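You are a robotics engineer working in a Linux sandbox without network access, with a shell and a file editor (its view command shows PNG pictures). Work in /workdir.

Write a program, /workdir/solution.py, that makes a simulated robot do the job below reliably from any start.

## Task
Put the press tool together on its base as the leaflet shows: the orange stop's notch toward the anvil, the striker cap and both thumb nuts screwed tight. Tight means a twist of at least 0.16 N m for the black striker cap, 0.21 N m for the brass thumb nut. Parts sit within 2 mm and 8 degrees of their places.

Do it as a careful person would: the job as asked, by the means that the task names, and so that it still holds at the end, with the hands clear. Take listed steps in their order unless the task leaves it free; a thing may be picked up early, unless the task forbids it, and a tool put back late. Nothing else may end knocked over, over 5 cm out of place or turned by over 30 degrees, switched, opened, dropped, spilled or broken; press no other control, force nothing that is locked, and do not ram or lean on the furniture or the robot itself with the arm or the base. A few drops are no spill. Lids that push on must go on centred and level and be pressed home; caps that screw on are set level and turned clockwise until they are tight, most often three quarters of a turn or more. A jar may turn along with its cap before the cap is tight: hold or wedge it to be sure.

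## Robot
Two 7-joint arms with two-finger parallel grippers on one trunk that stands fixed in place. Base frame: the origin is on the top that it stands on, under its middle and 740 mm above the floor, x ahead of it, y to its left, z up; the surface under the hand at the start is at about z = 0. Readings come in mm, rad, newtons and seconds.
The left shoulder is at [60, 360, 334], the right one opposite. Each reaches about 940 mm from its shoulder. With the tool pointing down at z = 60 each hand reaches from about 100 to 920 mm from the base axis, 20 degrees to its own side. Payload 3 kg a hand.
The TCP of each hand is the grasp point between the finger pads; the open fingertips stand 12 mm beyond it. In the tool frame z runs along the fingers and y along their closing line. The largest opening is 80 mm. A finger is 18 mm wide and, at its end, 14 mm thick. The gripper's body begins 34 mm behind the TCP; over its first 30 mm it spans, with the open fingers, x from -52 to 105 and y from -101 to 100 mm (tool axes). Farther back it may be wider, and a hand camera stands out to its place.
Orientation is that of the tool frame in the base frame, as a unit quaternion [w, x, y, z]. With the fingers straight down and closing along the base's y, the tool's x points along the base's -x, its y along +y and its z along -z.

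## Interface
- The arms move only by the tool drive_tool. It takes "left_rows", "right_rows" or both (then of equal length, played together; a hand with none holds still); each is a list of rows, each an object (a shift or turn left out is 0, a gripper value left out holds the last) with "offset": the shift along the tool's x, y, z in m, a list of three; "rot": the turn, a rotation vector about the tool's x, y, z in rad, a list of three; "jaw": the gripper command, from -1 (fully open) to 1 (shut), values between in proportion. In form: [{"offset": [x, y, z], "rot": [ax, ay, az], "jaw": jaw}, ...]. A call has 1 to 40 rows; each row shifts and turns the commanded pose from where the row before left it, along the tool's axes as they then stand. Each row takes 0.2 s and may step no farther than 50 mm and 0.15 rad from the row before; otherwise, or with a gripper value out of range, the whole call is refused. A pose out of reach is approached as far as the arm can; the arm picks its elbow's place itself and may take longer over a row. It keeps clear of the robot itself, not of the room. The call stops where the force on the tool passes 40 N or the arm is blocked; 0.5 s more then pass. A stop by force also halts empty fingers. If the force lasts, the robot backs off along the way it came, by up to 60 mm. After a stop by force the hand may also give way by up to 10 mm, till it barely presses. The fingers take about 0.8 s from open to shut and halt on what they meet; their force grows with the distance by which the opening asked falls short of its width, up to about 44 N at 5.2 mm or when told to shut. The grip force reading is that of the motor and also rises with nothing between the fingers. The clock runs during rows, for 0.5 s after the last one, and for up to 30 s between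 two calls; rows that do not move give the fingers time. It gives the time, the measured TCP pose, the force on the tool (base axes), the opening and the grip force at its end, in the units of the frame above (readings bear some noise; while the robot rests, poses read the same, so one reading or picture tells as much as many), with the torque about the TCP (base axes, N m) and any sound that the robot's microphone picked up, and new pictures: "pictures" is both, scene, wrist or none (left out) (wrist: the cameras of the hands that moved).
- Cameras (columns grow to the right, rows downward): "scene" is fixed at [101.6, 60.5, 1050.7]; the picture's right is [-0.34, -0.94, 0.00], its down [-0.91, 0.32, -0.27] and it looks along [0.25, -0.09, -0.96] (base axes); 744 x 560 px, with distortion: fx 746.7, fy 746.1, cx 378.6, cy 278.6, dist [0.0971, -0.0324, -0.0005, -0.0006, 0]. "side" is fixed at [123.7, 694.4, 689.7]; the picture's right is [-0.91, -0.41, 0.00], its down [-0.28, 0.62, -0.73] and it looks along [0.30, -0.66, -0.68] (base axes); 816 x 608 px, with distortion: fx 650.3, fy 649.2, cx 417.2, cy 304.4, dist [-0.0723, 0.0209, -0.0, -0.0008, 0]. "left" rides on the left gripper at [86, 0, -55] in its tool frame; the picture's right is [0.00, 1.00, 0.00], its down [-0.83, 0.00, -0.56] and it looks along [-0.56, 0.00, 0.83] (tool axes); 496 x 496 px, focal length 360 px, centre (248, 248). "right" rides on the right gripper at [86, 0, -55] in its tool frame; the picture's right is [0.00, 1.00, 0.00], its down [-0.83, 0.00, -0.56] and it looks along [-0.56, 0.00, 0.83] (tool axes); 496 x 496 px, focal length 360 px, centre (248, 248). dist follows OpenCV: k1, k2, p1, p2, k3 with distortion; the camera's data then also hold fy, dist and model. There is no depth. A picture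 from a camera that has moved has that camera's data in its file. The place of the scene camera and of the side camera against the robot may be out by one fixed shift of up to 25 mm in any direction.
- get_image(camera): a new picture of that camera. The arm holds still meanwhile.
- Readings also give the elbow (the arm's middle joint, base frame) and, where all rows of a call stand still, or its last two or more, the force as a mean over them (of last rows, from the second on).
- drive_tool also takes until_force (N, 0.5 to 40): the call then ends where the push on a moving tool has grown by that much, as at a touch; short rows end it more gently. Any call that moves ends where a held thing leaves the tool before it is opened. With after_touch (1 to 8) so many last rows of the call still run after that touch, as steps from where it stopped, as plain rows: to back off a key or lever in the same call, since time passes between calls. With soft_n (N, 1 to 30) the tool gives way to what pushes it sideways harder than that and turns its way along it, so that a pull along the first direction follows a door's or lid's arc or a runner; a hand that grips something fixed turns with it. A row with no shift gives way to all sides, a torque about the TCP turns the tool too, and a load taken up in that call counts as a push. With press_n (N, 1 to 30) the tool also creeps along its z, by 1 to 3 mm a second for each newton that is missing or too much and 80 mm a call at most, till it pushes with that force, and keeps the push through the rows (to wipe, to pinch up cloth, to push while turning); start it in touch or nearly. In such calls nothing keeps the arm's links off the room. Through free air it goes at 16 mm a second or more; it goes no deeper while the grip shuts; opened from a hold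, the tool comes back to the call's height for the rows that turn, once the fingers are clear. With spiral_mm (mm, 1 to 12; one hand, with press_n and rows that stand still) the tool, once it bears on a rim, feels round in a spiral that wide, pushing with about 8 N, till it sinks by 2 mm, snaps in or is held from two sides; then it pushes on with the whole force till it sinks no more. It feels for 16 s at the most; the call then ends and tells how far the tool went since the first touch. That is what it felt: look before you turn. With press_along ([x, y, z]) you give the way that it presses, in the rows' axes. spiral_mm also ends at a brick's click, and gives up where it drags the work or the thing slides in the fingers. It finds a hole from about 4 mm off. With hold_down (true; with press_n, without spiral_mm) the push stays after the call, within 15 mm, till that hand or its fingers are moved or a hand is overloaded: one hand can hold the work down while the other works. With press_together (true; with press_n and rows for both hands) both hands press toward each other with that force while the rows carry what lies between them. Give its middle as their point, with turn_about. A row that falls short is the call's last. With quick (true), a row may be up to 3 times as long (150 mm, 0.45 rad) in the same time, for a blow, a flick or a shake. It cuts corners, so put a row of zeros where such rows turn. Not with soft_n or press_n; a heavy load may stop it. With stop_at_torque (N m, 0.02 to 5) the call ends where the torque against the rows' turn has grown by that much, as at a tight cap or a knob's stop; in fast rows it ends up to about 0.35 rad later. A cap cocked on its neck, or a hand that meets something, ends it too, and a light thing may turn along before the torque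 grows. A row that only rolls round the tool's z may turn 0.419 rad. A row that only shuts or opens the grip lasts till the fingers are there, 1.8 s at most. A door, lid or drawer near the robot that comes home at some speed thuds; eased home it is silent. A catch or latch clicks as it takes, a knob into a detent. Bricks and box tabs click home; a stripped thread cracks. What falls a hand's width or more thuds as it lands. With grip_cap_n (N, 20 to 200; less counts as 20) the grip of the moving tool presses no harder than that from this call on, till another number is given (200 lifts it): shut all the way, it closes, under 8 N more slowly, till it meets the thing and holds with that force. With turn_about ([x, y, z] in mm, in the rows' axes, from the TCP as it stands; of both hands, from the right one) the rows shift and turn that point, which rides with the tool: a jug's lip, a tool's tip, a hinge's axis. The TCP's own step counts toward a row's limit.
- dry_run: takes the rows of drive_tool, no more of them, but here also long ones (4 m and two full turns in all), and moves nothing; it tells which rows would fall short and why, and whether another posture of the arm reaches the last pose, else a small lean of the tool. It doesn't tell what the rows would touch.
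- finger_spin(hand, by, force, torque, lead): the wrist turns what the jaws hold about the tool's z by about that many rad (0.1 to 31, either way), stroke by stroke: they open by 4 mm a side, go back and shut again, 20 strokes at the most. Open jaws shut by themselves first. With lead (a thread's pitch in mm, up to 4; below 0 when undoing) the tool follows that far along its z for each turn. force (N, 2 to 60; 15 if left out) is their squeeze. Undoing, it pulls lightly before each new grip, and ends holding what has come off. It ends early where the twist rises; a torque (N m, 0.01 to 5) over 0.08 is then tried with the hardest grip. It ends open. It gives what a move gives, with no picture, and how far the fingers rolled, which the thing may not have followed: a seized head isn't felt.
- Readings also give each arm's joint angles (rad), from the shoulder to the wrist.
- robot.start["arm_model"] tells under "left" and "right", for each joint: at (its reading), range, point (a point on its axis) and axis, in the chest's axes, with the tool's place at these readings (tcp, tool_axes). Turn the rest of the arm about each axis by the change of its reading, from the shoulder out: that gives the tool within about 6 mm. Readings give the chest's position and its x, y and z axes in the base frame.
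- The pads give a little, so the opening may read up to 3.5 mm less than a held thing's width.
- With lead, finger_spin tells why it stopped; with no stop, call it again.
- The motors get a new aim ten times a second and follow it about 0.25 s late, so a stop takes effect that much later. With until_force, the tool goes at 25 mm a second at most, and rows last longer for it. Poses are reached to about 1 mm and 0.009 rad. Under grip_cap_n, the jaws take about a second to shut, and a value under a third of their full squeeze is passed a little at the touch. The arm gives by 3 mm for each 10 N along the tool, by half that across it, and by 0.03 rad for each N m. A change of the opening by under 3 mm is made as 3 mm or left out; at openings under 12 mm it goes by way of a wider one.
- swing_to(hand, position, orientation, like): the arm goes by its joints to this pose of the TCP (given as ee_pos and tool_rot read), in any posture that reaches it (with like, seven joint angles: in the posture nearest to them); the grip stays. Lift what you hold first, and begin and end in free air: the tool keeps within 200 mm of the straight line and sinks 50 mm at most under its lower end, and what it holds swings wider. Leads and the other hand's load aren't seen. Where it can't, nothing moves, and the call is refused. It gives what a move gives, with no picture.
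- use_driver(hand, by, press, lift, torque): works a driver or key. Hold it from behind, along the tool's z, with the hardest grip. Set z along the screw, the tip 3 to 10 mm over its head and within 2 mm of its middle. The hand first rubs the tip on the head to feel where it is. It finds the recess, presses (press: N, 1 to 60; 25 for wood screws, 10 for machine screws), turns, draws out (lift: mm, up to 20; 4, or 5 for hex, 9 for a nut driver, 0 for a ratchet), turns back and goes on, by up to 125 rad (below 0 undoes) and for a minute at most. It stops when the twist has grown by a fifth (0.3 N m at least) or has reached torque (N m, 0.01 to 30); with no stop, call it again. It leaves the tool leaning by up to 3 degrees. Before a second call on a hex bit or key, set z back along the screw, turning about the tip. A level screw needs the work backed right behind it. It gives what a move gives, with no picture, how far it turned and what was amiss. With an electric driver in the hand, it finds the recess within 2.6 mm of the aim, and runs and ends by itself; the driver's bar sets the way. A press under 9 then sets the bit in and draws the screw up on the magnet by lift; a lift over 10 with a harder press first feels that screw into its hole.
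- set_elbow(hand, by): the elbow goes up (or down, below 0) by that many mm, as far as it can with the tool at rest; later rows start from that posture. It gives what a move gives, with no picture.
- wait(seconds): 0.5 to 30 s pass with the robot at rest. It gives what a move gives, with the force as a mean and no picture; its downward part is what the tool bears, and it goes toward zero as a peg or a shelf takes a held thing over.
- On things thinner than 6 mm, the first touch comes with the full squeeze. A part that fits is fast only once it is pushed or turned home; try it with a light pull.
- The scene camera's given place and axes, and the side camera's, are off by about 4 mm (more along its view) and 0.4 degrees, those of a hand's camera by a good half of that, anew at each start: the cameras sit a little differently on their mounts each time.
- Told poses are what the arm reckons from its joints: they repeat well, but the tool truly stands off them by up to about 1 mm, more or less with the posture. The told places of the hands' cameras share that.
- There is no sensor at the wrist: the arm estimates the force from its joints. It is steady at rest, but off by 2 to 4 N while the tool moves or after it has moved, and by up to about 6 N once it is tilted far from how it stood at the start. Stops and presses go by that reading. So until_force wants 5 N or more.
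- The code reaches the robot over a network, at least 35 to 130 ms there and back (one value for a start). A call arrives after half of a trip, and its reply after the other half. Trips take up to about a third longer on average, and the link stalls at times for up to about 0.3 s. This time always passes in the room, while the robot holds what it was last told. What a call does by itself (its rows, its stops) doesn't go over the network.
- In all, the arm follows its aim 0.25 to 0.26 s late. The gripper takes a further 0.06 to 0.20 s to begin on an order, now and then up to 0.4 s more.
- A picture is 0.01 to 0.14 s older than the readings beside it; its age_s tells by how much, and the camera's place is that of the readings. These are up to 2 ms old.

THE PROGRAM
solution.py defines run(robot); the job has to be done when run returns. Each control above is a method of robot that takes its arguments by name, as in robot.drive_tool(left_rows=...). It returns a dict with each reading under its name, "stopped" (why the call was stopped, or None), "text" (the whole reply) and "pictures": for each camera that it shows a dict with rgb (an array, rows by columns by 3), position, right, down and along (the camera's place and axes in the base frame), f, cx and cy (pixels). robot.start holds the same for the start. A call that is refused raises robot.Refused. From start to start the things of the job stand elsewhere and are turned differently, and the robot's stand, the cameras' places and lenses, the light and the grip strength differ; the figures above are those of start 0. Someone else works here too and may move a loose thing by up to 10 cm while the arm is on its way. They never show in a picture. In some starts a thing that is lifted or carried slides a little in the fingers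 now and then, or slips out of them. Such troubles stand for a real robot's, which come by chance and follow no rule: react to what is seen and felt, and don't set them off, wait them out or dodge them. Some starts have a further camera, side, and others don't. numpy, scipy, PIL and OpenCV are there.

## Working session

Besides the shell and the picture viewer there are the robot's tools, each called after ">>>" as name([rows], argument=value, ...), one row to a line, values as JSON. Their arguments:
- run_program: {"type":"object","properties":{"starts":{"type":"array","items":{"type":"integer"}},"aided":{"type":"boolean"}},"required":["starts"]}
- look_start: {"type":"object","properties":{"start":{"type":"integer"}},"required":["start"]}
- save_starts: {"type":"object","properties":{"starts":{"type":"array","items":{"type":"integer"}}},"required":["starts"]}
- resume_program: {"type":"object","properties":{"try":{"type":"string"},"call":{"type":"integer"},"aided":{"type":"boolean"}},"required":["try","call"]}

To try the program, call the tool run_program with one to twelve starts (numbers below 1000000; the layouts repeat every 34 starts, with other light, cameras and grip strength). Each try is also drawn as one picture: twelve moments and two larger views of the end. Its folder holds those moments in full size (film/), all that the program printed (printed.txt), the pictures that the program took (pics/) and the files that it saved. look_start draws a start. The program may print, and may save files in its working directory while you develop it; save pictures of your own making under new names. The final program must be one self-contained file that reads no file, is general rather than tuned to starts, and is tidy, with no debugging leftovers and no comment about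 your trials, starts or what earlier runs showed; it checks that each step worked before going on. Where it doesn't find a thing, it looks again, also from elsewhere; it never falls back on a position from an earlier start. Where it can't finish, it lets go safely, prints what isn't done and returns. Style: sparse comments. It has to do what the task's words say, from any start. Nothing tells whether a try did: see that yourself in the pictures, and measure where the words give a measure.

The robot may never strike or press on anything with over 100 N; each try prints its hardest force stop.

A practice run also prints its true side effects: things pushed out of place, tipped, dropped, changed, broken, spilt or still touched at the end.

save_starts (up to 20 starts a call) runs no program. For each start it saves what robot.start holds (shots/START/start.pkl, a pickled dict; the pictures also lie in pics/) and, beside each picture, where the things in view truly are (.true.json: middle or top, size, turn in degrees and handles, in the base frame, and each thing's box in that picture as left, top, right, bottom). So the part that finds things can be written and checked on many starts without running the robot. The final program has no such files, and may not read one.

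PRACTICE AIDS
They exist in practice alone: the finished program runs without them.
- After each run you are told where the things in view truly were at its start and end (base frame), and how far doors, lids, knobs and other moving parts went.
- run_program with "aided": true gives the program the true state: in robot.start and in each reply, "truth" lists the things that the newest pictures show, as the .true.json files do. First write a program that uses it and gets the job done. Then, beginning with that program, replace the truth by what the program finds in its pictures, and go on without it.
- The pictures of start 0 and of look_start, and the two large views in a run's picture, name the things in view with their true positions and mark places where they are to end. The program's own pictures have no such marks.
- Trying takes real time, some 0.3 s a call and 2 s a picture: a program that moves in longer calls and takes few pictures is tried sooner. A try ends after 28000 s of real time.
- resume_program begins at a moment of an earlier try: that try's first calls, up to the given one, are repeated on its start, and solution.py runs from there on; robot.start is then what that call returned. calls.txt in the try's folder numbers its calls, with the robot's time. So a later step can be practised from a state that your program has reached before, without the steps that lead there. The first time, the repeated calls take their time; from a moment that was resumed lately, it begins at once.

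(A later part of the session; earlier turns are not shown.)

>>> run_program(starts=[330,331,332,333,334,335,336,337,338,339,340,341])

```text
start 330: the program ran to its end; ended at 756 s after 552 calls; force stops 0; side effects: none; picture: runs/037_start330/film.png
truly, at the start (base frame, mm): press tool base middle [192.0, 18.0, 61.0], turned -55.0 degrees; brass anvil middle [327.0, 125.0, 11.0], turned 72.0 degrees; steel dowel middle [392.0, -299.0, 23.0], turned -112.0 degrees; steel dowel middle [376.0, -336.0, 23.0], turned -112.0 degrees; orange back stop middle [256.0, 288.0, 6.0], turned 127.0 degrees; black stop collar middle [326.0, -51.0, 13.0], turned -97.0 degrees; blue die spring middle [444.0, 82.0, 16.0], turned -121.0 degrees; black stop collar middle [318.0, 0.0, 13.0], turned 72.0 degrees; blue die spring middle [280.0, -299.0, 16.0], turned -145.0 degrees; silver stripper plate middle [393.0, 256.0, 18.0], turned -91.0 degrees; red top plate middle [495.0, 312.0, 20.0], turned 82.0 degrees; steel punch middle [462.0, -221.0, 34.0], turned -67.0 degrees; black striker cap middle [500.0, -341.0, 16.0], turned -154.0 degrees; brass thumb nut middle [462.0, -507.0, 8.0], turned 127.0 degrees; brass thumb nut middle [412.0, -13.0, 8.0], turned -145.0 degrees; wooden plate rest middle [448.0, 252.0, 7.0], turned -94.0 degrees
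truly, at the end (base frame, mm): press tool base middle [192.0, 18.0, 61.0], turned -55.0 degrees; brass anvil middle [193.0, 18.0, 25.0], turned 64.0 degrees; steel dowel middle [208.0, 58.0, 31.0], turned 5.0 degrees; steel dowel middle [236.0, 19.0, 31.0], turned -100.0 degrees; orange back stop middle [220.0, 37.0, 30.0], turned -55.0 degrees; black stop collar middle [227.0, -31.0, 37.0], turned -76.0 degrees; blue die spring middle [158.0, 67.0, 74.0], turned -86.0 degrees; black stop collar middle [157.0, 66.0, 37.0], turned 93.0 degrees; blue die spring middle [227.0, -31.0, 74.0], turned -108.0 degrees; silver stripper plate middle [193.0, 18.0, 54.0], turned -55.0 degrees; red top plate middle [193.0, 17.0, 100.0], turned 125.0 degrees; steel punch middle [193.0, 17.0, 85.0], turned -20.0 degrees; black striker cap middle [193.0, 17.0, 120.0], turned -89.0 degrees; brass thumb nut middle [227.0, -31.0, 112.0], turned -178.0 degrees; brass thumb nut middle [158.0, 67.0, 112.0], turned -167.0 degrees
The press tool is together.

start 331: the program ran to its end; ended at 846 s after 644 calls; force stops 0; side effects: none; picture: runs/037_start331/film.png
truly, at the start (base frame, mm): press tool base middle [401.0, -140.0, 61.0], turned -2.0 degrees; brass anvil middle [433.0, -356.0, 11.0], turned 41.0 degrees; steel dowel middle [340.0, -376.0, 23.0], turned -96.0 degrees; steel dowel middle [335.0, -415.0, 23.0], turned -96.0 degrees; orange back stop middle [235.0, -156.0, 6.0], turned -143.0 degrees; black stop collar middle [111.0, -137.0, 13.0], turned -171.0 degrees; blue die spring middle [347.0, -556.0, 16.0], turned 17.0 degrees; black stop collar middle [282.0, -286.0, 13.0], turned 116.0 degrees; blue die spring middle [177.0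, -562.0, 16.0], turned 150.0 degrees; silver stripper plate middle [169.0, 146.0, 18.0], turned -103.0 degrees; red top plate middle [346.0, 68.0, 10.0], turned -113.0 degrees; steel punch middle [241.0, -349.0, 34.0], turned 25.0 degrees; black striker cap middle [88.0, -221.0, 16.0], turned 40.0 degrees; brass thumb nut middle [368.0, -293.0, 8.0], turned 70.0 degrees; brass thumb nut middle [165.0, -488.0, 8.0], turned -94.0 degrees; wooden pin block middle [335.0, -421.0, 10.0], turned -96.0 degrees
truly, at the end (base frame, mm): press tool base middle [400.0, -139.0, 61.0], turned -4.0 degrees; brass anvil middle [400.0, -139.0, 25.0], turned 82.0 degrees; steel dowel middle [379.0, -101.0, 31.0], turned -108.0 degrees; steel dowel middle [427.0, -104.0, 31.0], turned -93.0 degrees; orange back stop middle [403.0, -105.0, 30.0], turned -4.0 degrees; black stop collar middle [460.0, -142.0, 37.0], turned -116.0 degrees; blue die spring middle [341.0, -135.0, 74.0], turned 73.0 degrees; black stop collar middle [341.0, -134.0, 37.0], turned 156.0 degrees; blue die spring middle [461.0, -143.0, 74.0], turned 11.0 degrees; silver stripper plate middle [400.0, -139.0, 54.0], turned 176.0 degrees; red top plate middle [400.0, -139.0, 100.0], turned 176.0 degrees; steel punch middle [400.0, -138.0, 85.0], turned -5.0 degrees; black striker cap middle [400.0, -139.0, 120.0], turned 112.0 degrees; brass thumb nut middle [341.0, -135.0, 112.0], turned 74.0 degrees; brass thumb nut middle [460.0, -143.0, 112.0], turned -22.0 degrees
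The press tool is together.

start 332: the program ran to its end; ended at 787 s after 570 calls; force stops 0; side effects: none; picture: runs/037_start332/film.png
truly, at the start (base frame, mm): press tool base middle [327.0, 81.0, 61.0], turned -100.0 degrees; brass anvil middle [291.0, -132.0, 11.0], turned 151.0 degrees; steel dowel middle [341.0, -221.0, 23.0], turned -73.0 degrees; steel dowel middle [352.0, -259.0, 23.0], turned -73.0 degrees; orange back stop middle [178.0, 124.0, 6.0], turned 22.0 degrees; black stop collar middle [479.0, 76.0, 13.0], turned 20.0 degrees; blue die spring middle [470.0, -5.0, 16.0], turned -13.0 degrees; black stop collar middle [442.0, -188.0, 13.0], turned -141.0 degrees; blue die spring middle [435.0, -66.0, 16.0], turned -168.0 degrees; silver stripper plate middle [257.0, 307.0, 18.0], turned -83.0 degrees; red top plate middle [404.0, 395.0, 10.0], turned 163.0 degrees; steel punch middle [176.0, -209.0, 34.0], turned 40.0 degrees; black striker cap middle [312.0, -68.0, 16.0], turned -97.0 degrees; brass thumb nut middle [275.0, -292.0, 8.0], turned -161.0 degrees; brass thumb nut middle [214.0, -120.0, 8.0], turned 23.0 degrees; press tool leaflet middle [630.0, 54.0, 133.0], turned -90.0 degrees
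truly, at the end (base frame, mm): press tool base middle [326.0, 81.0, 61.0], turned -100.0 degrees; brass anvil middle [326.0, 81.0, 25.0], turned 171.0 degrees; steel dowel middle [365.0, 98.0, 31.0], turned -10.0 degrees; steel dowel middle [357.0, 51.0, 31.0], turned -49.0 degrees; orange back stop middle [359.0, 75.0, 30.0], turned -100.0 degrees; black stop collar middle [336.0, 140.0, 37.0], turned 10.0 degrees; blue die spring middle [336.0, 140.0, 74.0], turned 7.0 degrees; black stop collar middle [316.0, 22.0, 37.0], turned -107.0 degrees; blue die spring middle [315.0, 22.0, 74.0], turned -152.0 degrees; silver stripper plate middle [326.0, 81.0, 54.0], turned -100.0 degrees; red top plate middle [326.0, 81.0, 100.0], turned 80.0 degrees; steel punch middle [325.0, 81.0, 85.0], turned -46.0 degrees; black striker cap middle [326.0, 81.0, 120.0], turned -77.0 degrees; brass thumb nut middle [316.0, 22.0, 112.0], turned -135.0 degrees; brass thumb nut middle [336.0, 140.0, 112.0], turned 11.0 degrees
The press tool is together.

start 333: the program ran to its end; ended at 903 s after 668 calls; force stops 0; side effects: none; picture: runs/037_start333/film.png
truly, at the start (base frame, mm): press tool base middle [366.0, 97.0, 61.0], turned 97.0 degrees; brass anvil middle [188.0, -161.0, 11.0], turned -36.0 degrees; steel dowel middle [335.0, -260.0, 23.0], turned -88.0 degrees; steel dowel middle [336.0, -300.0, 23.0], turned -88.0 degrees; orange back stop middle [196.0, 114.0, 6.0], turned -42.0 degrees; black stop collar middle [131.0, -162.0, 13.0], turned 174.0 degrees; blue die spring middle [491.0, -318.0, 16.0], turned -38.0 degrees; black stop collar middle [172.0, -32.0, 13.0], turned -155.0 degrees; blue die spring middle [270.0, 67.0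, 16.0], turned 127.0 degrees; silver stripper plate middle [230.0, 257.0, 18.0], turned -76.0 degrees; red top plate middle [100.0, 160.0, 10.0], turned 74.0 degrees; steel punch middle [139.0, -260.0, 34.0], turned -129.0 degrees; black striker cap middle [7.0, -177.0, 16.0], turned -47.0 degrees; brass thumb nut middle [204.0, -315.0, 8.0], turned -163.0 degrees; brass thumb nut middle [298.0, -169.0, 8.0], turned -161.0 degrees; press tool leaflet middle [556.0, -61.0, 133.0], turned -87.0 degrees
truly, at the end (base frame, mm): press tool base middle [366.0, 97.0, 61.0], turned 97.0 degrees; brass anvil middle [366.0, 98.0, 25.0], turned 0.0 degrees; steel dowel middle [333.0, 70.0, 31.0], turned -116.0 degrees; steel dowel middle [327.0, 117.0, 31.0], turned -68.0 degrees; orange back stop middle [332.0, 94.0, 30.0], turned 97.0 degrees; black stop collar middle [359.0, 157.0, 37.0], turned 107.0 degrees; blue die spring middle [358.0, 157.0, 74.0], turned 43.0 degrees; black stop collar middle [373.0, 38.0, 37.0], turned -178.0 degrees; blue die spring middle [372.0, 38.0, 74.0], turned 134.0 degrees; silver stripper plate middle [366.0, 97.0, 54.0], turned -83.0 degrees; red top plate middle [366.0, 98.0, 100.0], turned -84.0 degrees; steel punch middle [366.0, 98.0, 85.0], turned 135.0 degrees; black striker cap middle [366.0, 98.0, 120.0], turned -131.0 degrees; brass thumb nut middle [359.0, 157.0, 112.0], turned 72.0 degrees; brass thumb nut middle [373.0, 38.0, 112.0], turned -166.0 degrees
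the right arm finds no clear way; trying again
The press tool is together.

start 334: the program ran to its end; ended at 1377 s after 666 calls; force stops 0; side effects: none; picture: runs/037_start334/film.png
truly, at the start (base frame, mm): press tool base middle [340.0, 107.0, 61.0], turned 148.0 degrees; brass anvil middle [199.0, 55.0, 11.0], turned 78.0 degrees; steel dowel middle [345.0, -195.0, 23.0], turned -92.0 degrees; steel dowel middle [344.0, -235.0, 23.0], turned -92.0 degrees; orange back stop middle [145.0, 216.0, 6.0], turned 106.0 degrees; black stop collar middle [275.0, -93.0, 13.0], turned -110.0 degrees; blue die spring middle [123.0, -147.0, 16.0], turned 108.0 degrees; black stop collar middle [219.0, -208.0, 13.0], turned 166.0 degrees; blue die spring middle [114.0, 41.0, 16.0], turned -58.0 degrees; silver stripper plate middle [248.0, 366.0, 18.0], turned -107.0 degrees; red top plate middle [433.0, 330.0, 21.0], turned 172.0 degrees; steel punch middle [406.0, -193.0, 34.0], turned 175.0 degrees; black striker cap middle [287.0, -376.0, 16.0], turned -74.0 degrees; brass thumb nut middle [128.0, 101.0, 8.0], turned -109.0 degrees; brass thumb nut middle [398.0, -70.0, 8.0], turned 176.0 degrees; wooden pin block middle [344.0, -241.0, 10.0], turned -92.0 degrees
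truly, at the end (base frame, mm): press tool base middle [340.0, 107.0, 61.0], turned 148.0 degrees; brass anvil middle [340.0, 106.0, 25.0], turned 91.0 degrees; steel dowel middle [341.0, 63.0, 31.0], turned -77.0 degrees; steel dowel middle [301.0, 89.0, 31.0], turned -92.0 degrees; orange back stop middle [322.0, 78.0, 30.0], turned 148.0 degrees; black stop collar middle [391.0, 75.0, 37.0], turned -111.0 degrees; blue die spring middle [290.0, 138.0, 74.0], turned 64.0 degrees; black stop collar middle [290.0, 139.0, 37.0], turned -153.0 degrees; blue die spring middle [391.0, 74.0, 74.0], turned -90.0 degrees; silver stripper plate middle [340.0, 106.0, 54.0], turned 148.0 degrees; red top plate middle [340.0, 107.0, 100.0], turned 148.0 degrees; steel punch middle [340.0, 106.0, 86.0], turned -151.0 degrees; black striker cap middle [220.0, -8.0, 16.0], turned -132.0 degrees; brass thumb nut middle [128.0, 101.0, 8.0], turned -109.0 degrees; brass thumb nut middle [398.0, -70.0, 8.0], turned 176.0 degrees
the cap is not in the fingers; trying again
the cap is not on its seat; trying again
the cap is not in the fingers; trying again
the cap is not on its seat; trying again
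the cap slid in the fingers; trying again
the cap slid in the fingers; trying again
the cap slid in the fingers; trying again
the cap slid in the fingers; trying again
Giving up: the cap could not be put in its place
Not done: cap, nut, nut

start 335: the program ran to its end; ended at 791 s after 528 calls; force stops 0; side effects: none; picture: runs/037_start335/film.png
truly, at the start (base frame, mm): press tool base middle [341.0, -65.0, 61.0], turned -125.0 degrees; brass anvil middle [320.0, -199.0, 11.0], turned -178.0 degrees; steel dowel middle [352.0, -381.0, 23.0], turned -76.0 degrees; steel dowel middle [361.0, -420.0, 23.0], turned -76.0 degrees; orange back stop middle [201.0, -17.0, 6.0], turned 65.0 degrees; black stop collar middle [141.0, -253.0, 13.0], turned -87.0 degrees; blue die spring middle [124.0, -198.0, 16.0], turned 146.0 degrees; black stop collar middle [264.0, -343.0, 13.0], turned 119.0 degrees; blue die spring middle [502.0, -484.0, 16.0], turned -107.0 degrees; silver stripper plate middle [167.0, 165.0, 18.0], turned -104.0 degrees; red top plate middle [292.0, 213.0, 19.0], turned -125.0 degrees; steel punch middle [400.0, -571.0, 34.0], turned 180.0 degrees; black striker cap middle [416.0, -225.0, 16.0], turned 4.0 degrees; brass thumb nut middle [517.0, -428.0, 8.0], turned -103.0 degrees; brass thumb nut middle [200.0, -417.0, 8.0], turned 74.0 degrees; press tool leaflet middle [577.0, -84.0, 133.0], turned -91.0 degrees
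truly, at the end (base frame, mm): press tool base middle [341.0, -65.0, 61.0], turned -125.0 degrees; brass anvil middle [341.0, -65.0, 25.0], turned -153.0 degrees; steel dowel middle [384.0, -66.0, 31.0], turned -20.0 degrees; steel dowel middle [357.0, -106.0, 31.0], turned 130.0 degrees; orange back stop middle [369.0, -85.0, 30.0], turned -125.0 degrees; black stop collar middle [376.0, -16.0, 37.0], turned -27.0 degrees; blue die spring middle [376.0, -16.0, 74.0], turned -129.0 degrees; black stop collar middle [307.0, -114.0, 37.0], turned -177.0 degrees; blue die spring middle [307.0, -114.0, 74.0], turned -22.0 degrees; silver stripper plate middle [341.0, -65.0, 54.0], turned -126.0 degrees; red top plate middle [341.0, -65.0, 100.0], turned -126.0 degrees; steel punch middle [341.0, -65.0, 85.0], turned -79.0 degrees; black striker cap middle [341.0, -65.0, 120.0], turned 43.0 degrees; brass thumb nut middle [376.0, -16.0, 112.0], turned -86.0 degrees; brass thumb nut middle [307.0, -114.0, 112.0], turned 71.0 degrees
The press tool is together.

start 336: the program ran to its end; ended at 850 s after 557 calls; force stops 0; side effects: none; picture: runs/037_start336/film.png
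truly, at the start (base frame, mm): press tool base middle [310.0, -248.0, 61.0], turned -73.0 degrees; brass anvil middle [361.0, -439.0, 11.0], turned 90.0 degrees; steel dowel middle [313.0, -550.0, 23.0], turned -53.0 degrees; steel dowel middle [337.0, -582.0, 23.0], turned -53.0 degrees; orange back stop middle [199.0, -63.0, 6.0], turned 84.0 degrees; black stop collar middle [203.0, -305.0, 13.0], turned -23.0 degrees; blue die spring middle [210.0, -628.0, 16.0], turned -69.0 degrees; black stop collar middle [397.0, -387.0, 13.0], turned 36.0 degrees; blue die spring middle [201.0, -428.0, 16.0], turned -47.0 degrees; silver stripper plate middle [270.0, 61.0, 18.0], turned -81.0 degrees; red top plate middle [364.0, -5.0, 19.0], turned -73.0 degrees; steel punch middle [433.0, -644.0, 34.0], turned 178.0 degrees; black striker cap middle [446.0, -508.0, 16.0], turned 107.0 degrees; brass thumb nut middle [115.0, -574.0, 8.0], turned -58.0 degrees; brass thumb nut middle [511.0, -431.0, 8.0], turned -168.0 degrees; press tool leaflet middle [575.0, -152.0, 133.0], turned -89.0 degrees
truly, at the end (base frame, mm): press tool base middle [310.0, -248.0, 61.0], turned -73.0 degrees; brass anvil middle [310.0, -248.0, 25.0], turned -178.0 degrees; steel dowel middle [337.0, -215.0, 31.0], turned 17.0 degrees; steel dowel middle [351.0, -261.0, 31.0], turned 17.0 degrees; orange back stop middle [343.0, -238.0, 30.0], turned -73.0 degrees; black stop collar middle [292.0, -191.0, 37.0], turned 10.0 degrees; blue die spring middle [327.0, -305.0, 74.0], turned 7.0 degrees; black stop collar middle [327.0, -305.0, 37.0], turned 39.0 degrees; blue die spring middle [292.0, -191.0, 74.0], turned 10.0 degrees; silver stripper plate middle [310.0, -248.0, 54.0],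 turned -73.0 degrees; red top plate middle [310.0, -247.0, 100.0], turned -73.0 degrees; steel punch middle [310.0, -248.0, 85.0], turned -116.0 degrees; black striker cap middle [310.0, -247.0, 120.0], turned 154.0 degrees; brass thumb nut middle [327.0, -305.0, 112.0], turned -36.0 degrees; brass thumb nut middle [292.0, -191.0, 112.0], turned -76.0 degrees
The press tool is together.

start 337: the program ran to its end; ended at 818 s after 554 calls; force stops 0; side effects: none; picture: runs/037_start337/film.png
truly, at the start (base frame, mm): press tool base middle [169.0, 65.0, 61.0], turned -179.0 degrees; brass anvil middle [217.0, -122.0, 11.0], turned 74.0 degrees; steel dowel middle [390.0, -280.0, 23.0], turned -84.0 degrees; steel dowel middle [394.0, -320.0, 23.0], turned -84.0 degrees; orange back stop middle [381.0, 140.0, 6.0], turned 140.0 degrees; black stop collar middle [301.0, -390.0, 13.0], turned -40.0 degrees; blue die spring middle [347.0, -36.0, 16.0], turned -125.0 degrees; black stop collar middle [194.0, -264.0, 13.0], turned -171.0 degrees; blue die spring middle [490.0, -377.0, 16.0], turned -136.0 degrees; silver stripper plate middle [206.0, 227.0, 18.0], turned -86.0 degrees; red top plate middle [389.0, 277.0, 10.0], turned 116.0 degrees; steel punch middle [540.0, -470.0, 34.0], turned -37.0 degrees; black striker cap middle [587.0, -230.0, 16.0], turned 147.0 degrees; brass thumb nut middle [406.0, -188.0, 8.0], turned 90.0 degrees; brass thumb nut middle [329.0, -458.0, 8.0], turned -135.0 degrees; press tool leaflet middle [582.0, 90.0, 133.0], turned -85.0 degrees
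truly, at the end (base frame, mm): press tool base middle [169.0, 65.0, 61.0], turned -179.0 degrees; brass anvil middle [169.0, 65.0, 25.0], turned 121.0 degrees; steel dowel middle [194.0, 29.0, 31.0], turned -144.0 degrees; steel dowel middle [146.0, 28.0, 31.0], turned -176.0 degrees; orange back stop middle [169.0, 31.0, 30.0], turned -179.0 degrees; black stop collar middle [110.0, 63.0, 37.0], turned -84.0 degrees; blue die spring middle [230.0, 67.0, 74.0], turned -109.0 degrees; black stop collar middle [229.0, 66.0, 37.0], turned 71.0 degrees; blue die spring middle [109.0, 64.0, 74.0], turned -46.0 degrees; silver stripper plate middle [169.0, 65.0, 54.0], turned 1.0 degrees; red top plate middle [170.0, 65.0, 100.0], turned 1.0 degrees; steel punch middle [170.0, 65.0, 85.0], turned 55.0 degrees; black striker cap middle [170.0, 65.0, 120.0], turned -149.0 degrees; brass thumb nut middle [229.0, 66.0, 112.0], turned 143.0 degrees; brass thumb nut middle [109.0, 63.0, 112.0], turned -174.0 degrees
the spring slid in the fingers; trying again
The press tool is together.

start 338: the program ran to its end; ended at 898 s after 603 calls; force stops 0; side effects: none; picture: runs/037_start338/film.png
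truly, at the start (base frame, mm): press tool base middle [340.0, -19.0, 61.0], turned 8.0 degrees; brass anvil middle [297.0, -248.0, 11.0], turned 58.0 degrees; steel dowel middle [387.0, -303.0, 23.0], turned -91.0 degrees; steel dowel middle [386.0, -343.0, 23.0], turned -91.0 degrees; orange back stop middle [251.0, 330.0, 6.0], turned -152.0 degrees; black stop collar middle [127.0, -6.0, 13.0], turned -63.0 degrees; blue die spring middle [159.0, 83.0, 16.0], turned -5.0 degrees; black stop collar middle [207.0, -331.0, 13.0], turned -143.0 degrees; blue die spring middle [193.0, -260.0, 16.0], turned 41.0 degrees; silver stripper plate middle [237.0, 208.0, 18.0], turned -86.0 degrees; red top plate middle [371.0, 178.0, 24.0], turned 136.0 degrees; steel punch middle [565.0, -399.0, 34.0], turned 94.0 degrees; black striker cap middle [481.0, -340.0, 16.0], turned -59.0 degrees; brass thumb nut middle [369.0, -143.0, 8.0], turned -166.0 degrees; brass thumb nut middle [443.0, -133.0, 8.0], turned 161.0 degrees; press tool leaflet middle [594.0, 46.0, 133.0], turned -89.0 degrees
truly, at the end (base frame, mm): press tool base middle [340.0, -19.0, 61.0], turned 8.0 degrees; brass anvil middle [339.0, -19.0, 25.0], turned 83.0 degrees; steel dowel middle [311.0, 13.0, 31.0], turned -127.0 degrees; steel dowel middle [358.0, 20.0, 31.0], turned -81.0 degrees; orange back stop middle [334.0, 14.0, 30.0], turned 8.0 degrees; black stop collar middle [281.0, -28.0, 37.0], turned -40.0 degrees; blue die spring middle [280.0, -28.0, 74.0], turned -40.0 degrees; black stop collar middle [399.0, -10.0, 37.0], turned -59.0 degrees; blue die spring middle [399.0, -10.0, 74.0], turned 96.0 degrees; silver stripper plate middle [340.0, -19.0, 54.0], turned -172.0 degrees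; red top plate middle [340.0, -19.0, 100.0], turned -172.0 degrees; steel punch middle [340.0, -19.0, 85.0], turned 151.0 degrees; black striker cap middle [340.0, -19.0, 120.0], turned -7.0 degrees; brass thumb nut middle [280.0, -28.0, 112.0], turned -131.0 degrees; brass thumb nut middle [399.0, -10.0, 112.0], turned 58.0 degrees
the stripper slid in the fingers; trying again
the nut is not in the fingers; trying again
The press tool is together.

start 339: the program ran to its end; ended at 886 s after 572 calls; force stops 1, the hardest at 40 N; side effects: none; picture: runs/037_start339/film.png
truly, at the start (base frame, mm): press tool base middle [371.0, -122.0, 61.0], turned 178.0 degrees; brass anvil middle [283.0, 107.0, 11.0], turned 80.0 degrees; steel dowel middle [368.0, -289.0, 23.0], turned -82.0 degrees; steel dowel middle [373.0, -328.0, 23.0], turned -82.0 degrees; orange back stop middle [347.0, -8.0, 6.0], turned -22.0 degrees; black stop collar middle [478.0, 152.0, 13.0], turned 44.0 degrees; blue die spring middle [256.0, -408.0, 16.0], turned 120.0 degrees; black stop collar middle [267.0, -241.0, 13.0], turned 4.0 degrees; blue die spring middle [166.0, -115.0, 16.0], turned -53.0 degrees; silver stripper plate middle [351.0, 258.0, 18.0], turned -75.0 degrees; red top plate middle [158.0, 96.0, 10.0], turned 102.0 degrees; steel punch middle [216.0, -471.0, 34.0], turned 110.0 degrees; black striker cap middle [199.0, -271.0, 16.0], turned 74.0 degrees; brass thumb nut middle [242.0, -56.0, 8.0], turned 84.0 degrees; brass thumb nut middle [517.0, -423.0, 8.0], turned -136.0 degrees; press tool leaflet middle [623.0, -26.0, 133.0], turned -88.0 degrees
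truly, at the end (base frame, mm): press tool base middle [371.0, -121.0, 61.0], turned 178.0 degrees; brass anvil middle [370.0, -121.0, 25.0], turned 94.0 degrees; steel dowel middle [393.0, -158.0, 31.0], turned -124.0 degrees; steel dowel middle [345.0, -156.0, 31.0], turned -62.0 degrees; orange back stop middle [369.0, -156.0, 30.0], turned 177.0 degrees; black stop collar middle [311.0, -119.0, 37.0], turned 10.0 degrees; blue die spring middle [311.0, -119.0, 74.0], turned 42.0 degrees; black stop collar middle [431.0, -124.0, 37.0], turned 49.0 degrees; blue die spring middle [430.0, -124.0, 74.0], turned -11.0 degrees; silver stripper plate middle [370.0, -122.0, 54.0], turned 178.0 degrees; red top plate middle [371.0, -121.0, 100.0], turned -3.0 degrees; black striker cap middle [371.0, -121.0, 120.0], turned 116.0 degrees; brass thumb nut middle [431.0, -124.0, 112.0], turned 40.0 degrees; brass thumb nut middle [311.0, -119.0, 112.0], turned -152.0 degrees
the right arm was stopped on its way: stopped (right hand): the held thing left the tool; the commanded pose is now the measured one; trying again
The press tool is together.

start 340: the program ran to its end; ended at 818 s after 560 calls; force stops 0; side effects: none; picture: runs/037_start340/film.png
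truly, at the start (base frame, mm): press tool base middle [385.0, 39.0, 61.0], turned 9.0 degrees; brass anvil middle [235.0, 134.0, 11.0], turned 51.0 degrees; steel dowel middle [276.0, -151.0, 23.0], turned -82.0 degrees; steel dowel middle [282.0, -191.0, 23.0], turned -82.0 degrees; orange back stop middle [384.0, 173.0, 6.0], turned -72.0 degrees; black stop collar middle [382.0, -77.0, 13.0], turned 141.0 degrees; blue die spring middle [473.0, -67.0, 16.0], turned 160.0 degrees; black stop collar middle [103.0, -113.0, 13.0], turned 34.0 degrees; blue die spring middle [231.0, 39.0, 16.0], turned -14.0 degrees; silver stripper plate middle [226.0, 273.0, 18.0], turned -89.0 degrees; red top plate middle [346.0, 291.0, 24.0], turned -12.0 degrees; steel punch middle [409.0, -376.0, 34.0], turned -122.0 degrees; black striker cap middle [431.0, -151.0, 16.0], turned 139.0 degrees; brass thumb nut middle [302.0, -326.0, 8.0], turned 110.0 degrees; brass thumb nut middle [606.0, -285.0, 8.0], turned -69.0 degrees; press tool leaflet middle [609.0, 7.0, 133.0], turned -92.0 degrees
truly, at the end (base frame, mm): press tool base middle [385.0, 39.0, 61.0], turned 8.0 degrees; brass anvil middle [385.0, 39.0, 25.0], turned 60.0 degrees; steel dowel middle [356.0, 71.0, 31.0], turned -96.0 degrees; steel dowel middle [403.0, 78.0, 31.0], turned -51.0 degrees; orange back stop middle [380.0, 73.0, 30.0], turned 8.0 degrees; black stop collar middle [325.0, 31.0, 37.0], turned 150.0 degrees; blue die spring middle [444.0, 48.0, 74.0], turned 169.0 degrees; black stop collar middle [444.0, 48.0, 37.0], turned 120.0 degrees; blue die spring middle [325.0, 30.0, 74.0], turned -14.0 degrees; silver stripper plate middle [385.0, 39.0, 54.0], turned 9.0 degrees; red top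 plate middle [385.0, 39.0, 100.0], turned 8.0 degrees; steel punch middle [385.0, 39.0, 85.0], turned -67.0 degrees; black striker cap middle [385.0, 39.0, 120.0], turned 163.0 degrees; brass thumb nut middle [325.0, 30.0, 112.0], turned -19.0 degrees; brass thumb nut middle [444.0, 48.0, 112.0], turned -38.0 degrees
The press tool is together.

start 341: the program ran to its end; ended at 934 s after 692 calls; force stops 0; side effects: none; picture: runs/037_start341/film.png
truly, at the start (base frame, mm): press tool base middle [187.0, 117.0, 61.0], turned -39.0 degrees; brass anvil middle [281.0, -141.0, 11.0], turned -52.0 degrees; steel dowel middle [372.0, -169.0, 23.0], turned -106.0 degrees; steel dowel middle [361.0, -208.0, 23.0], turned -106.0 degrees; orange back stop middle [300.0, -19.0, 6.0], turned 11.0 degrees; black stop collar middle [160.0, -219.0, 13.0], turned -55.0 degrees; blue die spring middle [212.0, -149.0, 16.0], turned -93.0 degrees; black stop collar middle [173.0, -35.0, 13.0], turned -113.0 degrees; blue die spring middle [252.0, -213.0, 16.0], turned 132.0 degrees; silver stripper plate middle [358.0, 346.0, 18.0], turned -94.0 degrees; red top plate middle [463.0, 405.0, 20.0], turned -87.0 degrees; steel punch middle [395.0, -61.0, 34.0], turned -45.0 degrees; black striker cap middle [275.0, -351.0, 16.0], turned 29.0 degrees; brass thumb nut middle [449.0, -294.0, 8.0], turned -152.0 degrees; brass thumb nut middle [444.0, -204.0, 8.0], turned 34.0 degrees; press tool leaflet middle [590.0, -47.0, 133.0], turned -88.0 degrees
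truly, at the end (base frame, mm): press tool base middle [186.0, 116.0, 61.0], turned -39.0 degrees; brass anvil middle [186.0, 115.0, 25.0], turned 87.0 degrees; steel dowel middle [190.0, 159.0, 31.0], turned -97.0 degrees; steel dowel middle [227.0, 128.0, 31.0], turned -69.0 degrees; orange back stop middle [207.0, 142.0, 30.0], turned -39.0 degrees; black stop collar middle [232.0, 78.0, 37.0], turned -168.0 degrees; blue die spring middle [139.0, 154.0, 74.0], turned 102.0 degrees; black stop collar middle [139.0, 154.0, 37.0], turned -62.0 degrees; blue die spring middle [232.0, 78.0, 74.0], turned 167.0 degrees; silver stripper plate middle [186.0, 116.0, 54.0], turned -39.0 degrees; red top plate middle [186.0, 116.0, 100.0], turned -39.0 degrees; steel punch middle [186.0, 116.0, 85.0], turned -25.0 degrees; black striker cap middle [186.0, 116.0, 120.0], turned -35.0 degrees; brass thumb nut middle [232.0, 78.0, 112.0], turned -134.0 degrees; brass thumb nut middle [139.0, 154.0, 112.0], turned 67.0 degrees
The press tool is together.
```

View /workdir/runs/037_start334/film.png

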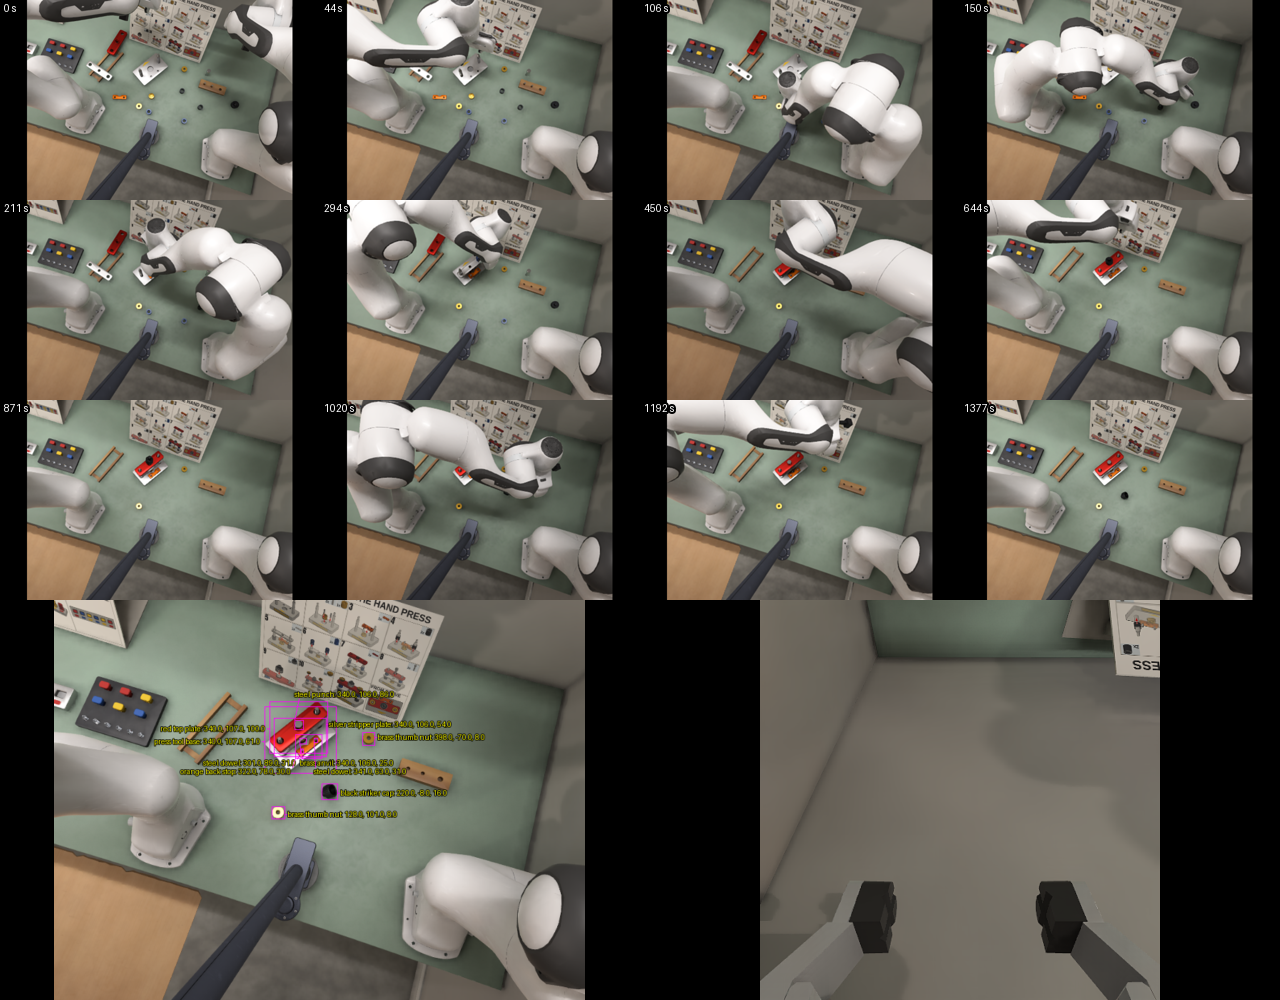

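```bash
cd /workdir/runs/037_start334 && ls | head; ls pics | wc -l; ls pics | tail -60 | tr '\n' ' '; head -5 calls.txt | cut -c1-200; sed -n 300,420p calls.txt | cut -c1-170
```

```text
calls.txt
film
film.png
pics
printed.txt
solution.py
366
573_left.json 573_left.png 575_left.json 575_left.png 577_left.json 577_left.png 582_right.json 582_right.png 585_right.json 585_right.png 599_right.json 599_right.png 606_left.json 606_left.png 608_left.json 608_left.png 615_right.json 615_right.png 623_left.json 623_left.png 626_left.json 626_left.png 637_right.json 637_right.png 640_left.json 640_left.png 642_left.json 642_left.png 645_left.json 645_left.png 648_left.json 648_left.png 658_left.json 658_left.png 660_left.json 660_left.png 667_left.json 667_left.png 678_left.json 678_left.png 680_left.json 680_left.png 682_left.json 682_left.png 685_left.json 685_left.png 688_left.json 688_left.png 698_left.json 698_left.png 700_left.json 700_left.png 707_left.json 707_left.png 718_left.json 718_left.png 720_left.json 720_left.png 722_left.json 722_left.png 1 2.0 s drive_tool
2 4.0 s drive_tool
3 6.8 s swing_to
4 6.8 s get_image
5 14.5 s swing_to
300 460.2 s swing_to
301 460.2 s get_image
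302 481.9 s swing_to
303 481.9 s get_image
304 484.8 s swing_to
305 487.4 s swing_to
306 487.6 s get_image
307 491.6 s swing_to
308 491.6 s get_image
309 514.4 s swing_to
310 514.4 s get_image
311 521.2 s swing_to
312 521.3 s get_image
313 525.5 s swing_to
314 525.5 s get_image
315 550.9 s swing_to
316 551.0 s get_image
317 554.9 s swing_to
318 555.0 s get_image
319 559.0 s swing_to
320 561.5 s swing_to
321 561.5 s get_image
322 573.7 s drive_tool
323 575.3 s swing_to
324 575.4 s get_image
325 577.0 s drive_tool
326 578.7 s drive_tool
327 578.8 s get_image
328 580.2 s drive_tool
329 583.5 s swing_to
330 583.6 s get_image
331 599.4 s swing_to
332 599.4 s get_image
333 603.6 s swing_to
334 603.7 s get_image
335 607.2 s swing_to
336 611.1 s swing_to
337 611.1 s get_image
338 629.8 s swing_to
339 632.3 s swing_to
340 632.3 s get_image
341 635.1 s swing_to
342 637.5 s swing_to
343 637.5 s get_image
344 640.4 s swing_to
345 644.5 s swing_to
346 644.5 s get_image
347 671.3 s swing_to
348 671.3 s get_image
349 690.2 s swing_to
350 693.0 s swing_to
351 693.0 s get_image
352 697.1 s swing_to
353 697.1 s get_image
354 699.9 s swing_to
355 699.9 s get_image
356 717.0 s swing_to
357 717.0 s get_image
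358 722.3 s swing_to
359 724.0 s swing_to
360 726.3 s swing_to
361 726.4 s get_image
362 729.1 s swing_to
363 731.6 s swing_to
364 731.6 s get_image
365 753.4 s swing_to
366 753.5 s get_image
367 757.0 s swing_to
368 759.3 s swing_to
369 759.4 s get_image
370 761.9 s swing_to
371 763.9 s swing_to
372 763.9 s get_image
373 783.7 s drive_tool
374 785.9 s swing_to
375 787.9 s swing_to
376 787.9 s get_image
377 790.0 s drive_tool
378 790.9 s swing_to
379 790.9 s get_image
380 792.4 s drive_tool
381 794.0 s drive_tool
382 794.0 s get_image
383 795.1 s drive_tool
384 795.8 s drive_tool
385 797.5 s drive_tool
386 798.7 s drive_tool
387 800.3 s wait
388 801.0 s drive_tool
389 802.6 s drive_tool
390 804.6 s swing_to
391 807.1 s swing_to
392 807.1 s get_image
393 822.2 s swing_to
394 822.2 s get_image
395 826.2 s swing_to
396 826.3 s get_image
397 829.3 s swing_to
398 831.2 s swing_to
399 834.5 s swing_to
400 834.5 s get_image
401 851.1 s swing_to
402 851.1 s get_image
403 853.9 s swing_to
404 853.9 s get_image
405 857.4 s swing_to
406 860.0 s swing_to
407 860.1 s get_image
408 862.7 s swing_to
409 862.8 s get_image
410 866.9 s swing_to
411 866.9 s get_image
412 869.4 s swing_to
413 870.8 s swing_to
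414 874.2 s swing_to
415 874.2 s get_image
416 893.3 s swing_to
417 893.3 s get_image
418 899.3 s swing_to
419 902.1 s swing_to
420 902.2 s get_image
```

```bash
cd /workdir/runs/037_start334 && sed -n 262,300p calls.txt | tr '\n' ';'; echo; cat printed.txt; ls pics | grep png | tr '\n' ' '; cat pics/573_left.json
```

```text
262 401.9 s swing_to;263 402.0 s get_image;264 404.2 s swing_to;265 404.3 s get_image;266 406.2 s swing_to;267 406.3 s get_image;268 408.3 s swing_to;269 408.6 s get_image;270 415.5 s drive_tool;271 417.7 s swing_to;272 419.8 s swing_to;273 422.3 s swing_to;274 422.3 s get_image;275 423.7 s drive_tool;276 425.2 s drive_tool;277 425.2 s get_image;278 426.2 s drive_tool;279 427.9 s drive_tool;280 429.0 s drive_tool;281 431.1 s swing_to;282 432.9 s swing_to;283 434.7 s swing_to;284 436.6 s swing_to;285 438.2 s swing_to;286 438.2 s get_image;287 439.5 s drive_tool;288 439.6 s get_image;289 441.4 s drive_tool;290 442.9 s drive_tool;291 443.8 s drive_tool;292 443.9 s get_image;293 445.8 s swing_to;294 450.1 s swing_to;295 451.0 s swing_to;296 451.1 s get_image;297 454.3 s swing_to;298 457.5 s swing_to;299 457.5 s get_image;300 460.2 s swing_to;
the cap is not in the fingers; trying again
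the cap is not on its seat; trying again
the cap is not in the fingers; trying again
the cap is not on its seat; trying again
the cap slid in the fingers; trying again
the cap slid in the fingers; trying again
the cap slid in the fingers; trying again
the cap slid in the fingers; trying again
Giving up: the cap could not be put in its place
Not done: cap, nut, nut
000_left.png 000_right.png 000_scene.png 000_side.png 005_right.png 009_right.png 013_right.png 015_right.png 018_right.png 022_left.png 025_left.png 027_left.png 030_left.png 033_left.png 036_left.png 041_right.png 043_right.png 047_right.png 050_right.png 056_right.png 058_right.png 064_right.png 071_left.png 074_left.png 081_left.png 083_left.png 087_left.png 092_left.png 095_left.png 102_left.png 104_left.png 109_left.png 116_right.png 119_right.png 128_right.png 130_right.png 135_right.png 139_right.png 142_right.png 149_right.png 151_right.png 157_right.png 163_left.png 166_left.png 171_left.png 173_left.png 178_left.png 182_left.png 185_left.png 191_left.png 194_left.png 198_left.png 202_left.png 206_left.png 212_left.png 214_left.png 219_left.png 222_left.png 225_left.png 231_left.png 233_left.png 237_left.png 241_left.png 245_left.png 252_left.png 254_left.png 258_left.png 263_right.png 266_right.png 273_right.png 275_right.png 279_right.png 283_right.png 286_right.png 298_left.png 301_left.png 303_left.png 305_left.png 310_right.png 313_right.png 323_right.png 325_right.png 329_right.png 334_right.png 337_left.png 339_left.png 342_left.png 345_right.png 347_right.png 350_right.png 352_right.png 354_right.png 357_right.png 359_right.png 362_left.png 365_left.png 368_left.png 372_left.png 374_left.png 376_left.png 380_right.png 383_left.png 386_right.png 390_left.png 392_left.png 396_right.png 398_right.png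 400_right.png 402_right.png 406_left.png 410_right.png 412_right.png 415_left.png 418_right.png 423_left.png 426_left.png 429_left.png 439_right.png 441_right.png 444_right.png 448_left.png 450_left.png 452_left.png 455_right.png 457_right.png 459_right.png 464_left.png 466_left.png 469_right.png 471_right.png 473_right.png 476_right.png 480_left.png 483_right.png 487_left.png 490_left.png 501_left.png 503_left.png 510_left.png 513_right.png 516_left.png 518_left.png 520_left.png 523_left.png 525_left.png 528_left.png 531_left.png 540_left.png 546_right.png 548_right.png 554_left.png 560_right.png 562_right.png 573_left.png 575_left.png 577_left.png 582_right.png 585_right.png 599_right.png 606_left.png 608_left.png 615_right.png 623_left.png 626_left.png 637_right.png 640_left.png 642_left.png 645_left.png 648_left.png 658_left.png 660_left.png 667_left.png 678_left.png 680_left.png 682_left.png 685_left.png 688_left.png 698_left.png 700_left.png 707_left.png 718_left.png 720_left.png 722_left.png {"position": [337.7, -212.0, 198.9], "right": [-0.865, -0.5017, -0.0042], "down": [-0.3152, 0.5369, 0.7826], "along": [-0.3903, 0.6782, -0.6227], "f": 359.8, "cx": 248.0, "cy": 248.0, "age_s": 0.104}
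```

```bash
cd /workdir && cat > dev/mp.py <<'E'
import sys,glob,cv2,numpy as np
run,cols,scale=sys.argv[1],int(sys.argv[2]),float(sys.argv[3])
ims=[]
for n in sys.argv[4:]:
    f=glob.glob(f'/workdir/runs/{run}/pics/{int(n):03d}_*.png')[0]
    im=cv2.resize(cv2.imread(f),None,fx=scale,fy=scale,interpolation=cv2.INTER_AREA)
    cv2.putText(im,f.split('/')[-1][:-4],(4,16),0,0.55,(0,255,255),2); ims.append(im)
while len(ims)%cols: ims.append(ims[0]*0)
cv2.imwrite('/workdir/view/a.png',np.vstack([np.hstack(ims[i:i+cols]) for i in range(0,len(ims),cols)]))
E
python3 dev/mp.py 037_start334 4 0.75 310 313 323 325 329 334 337 339 342 362 365 368
```

```text
(no output)
```

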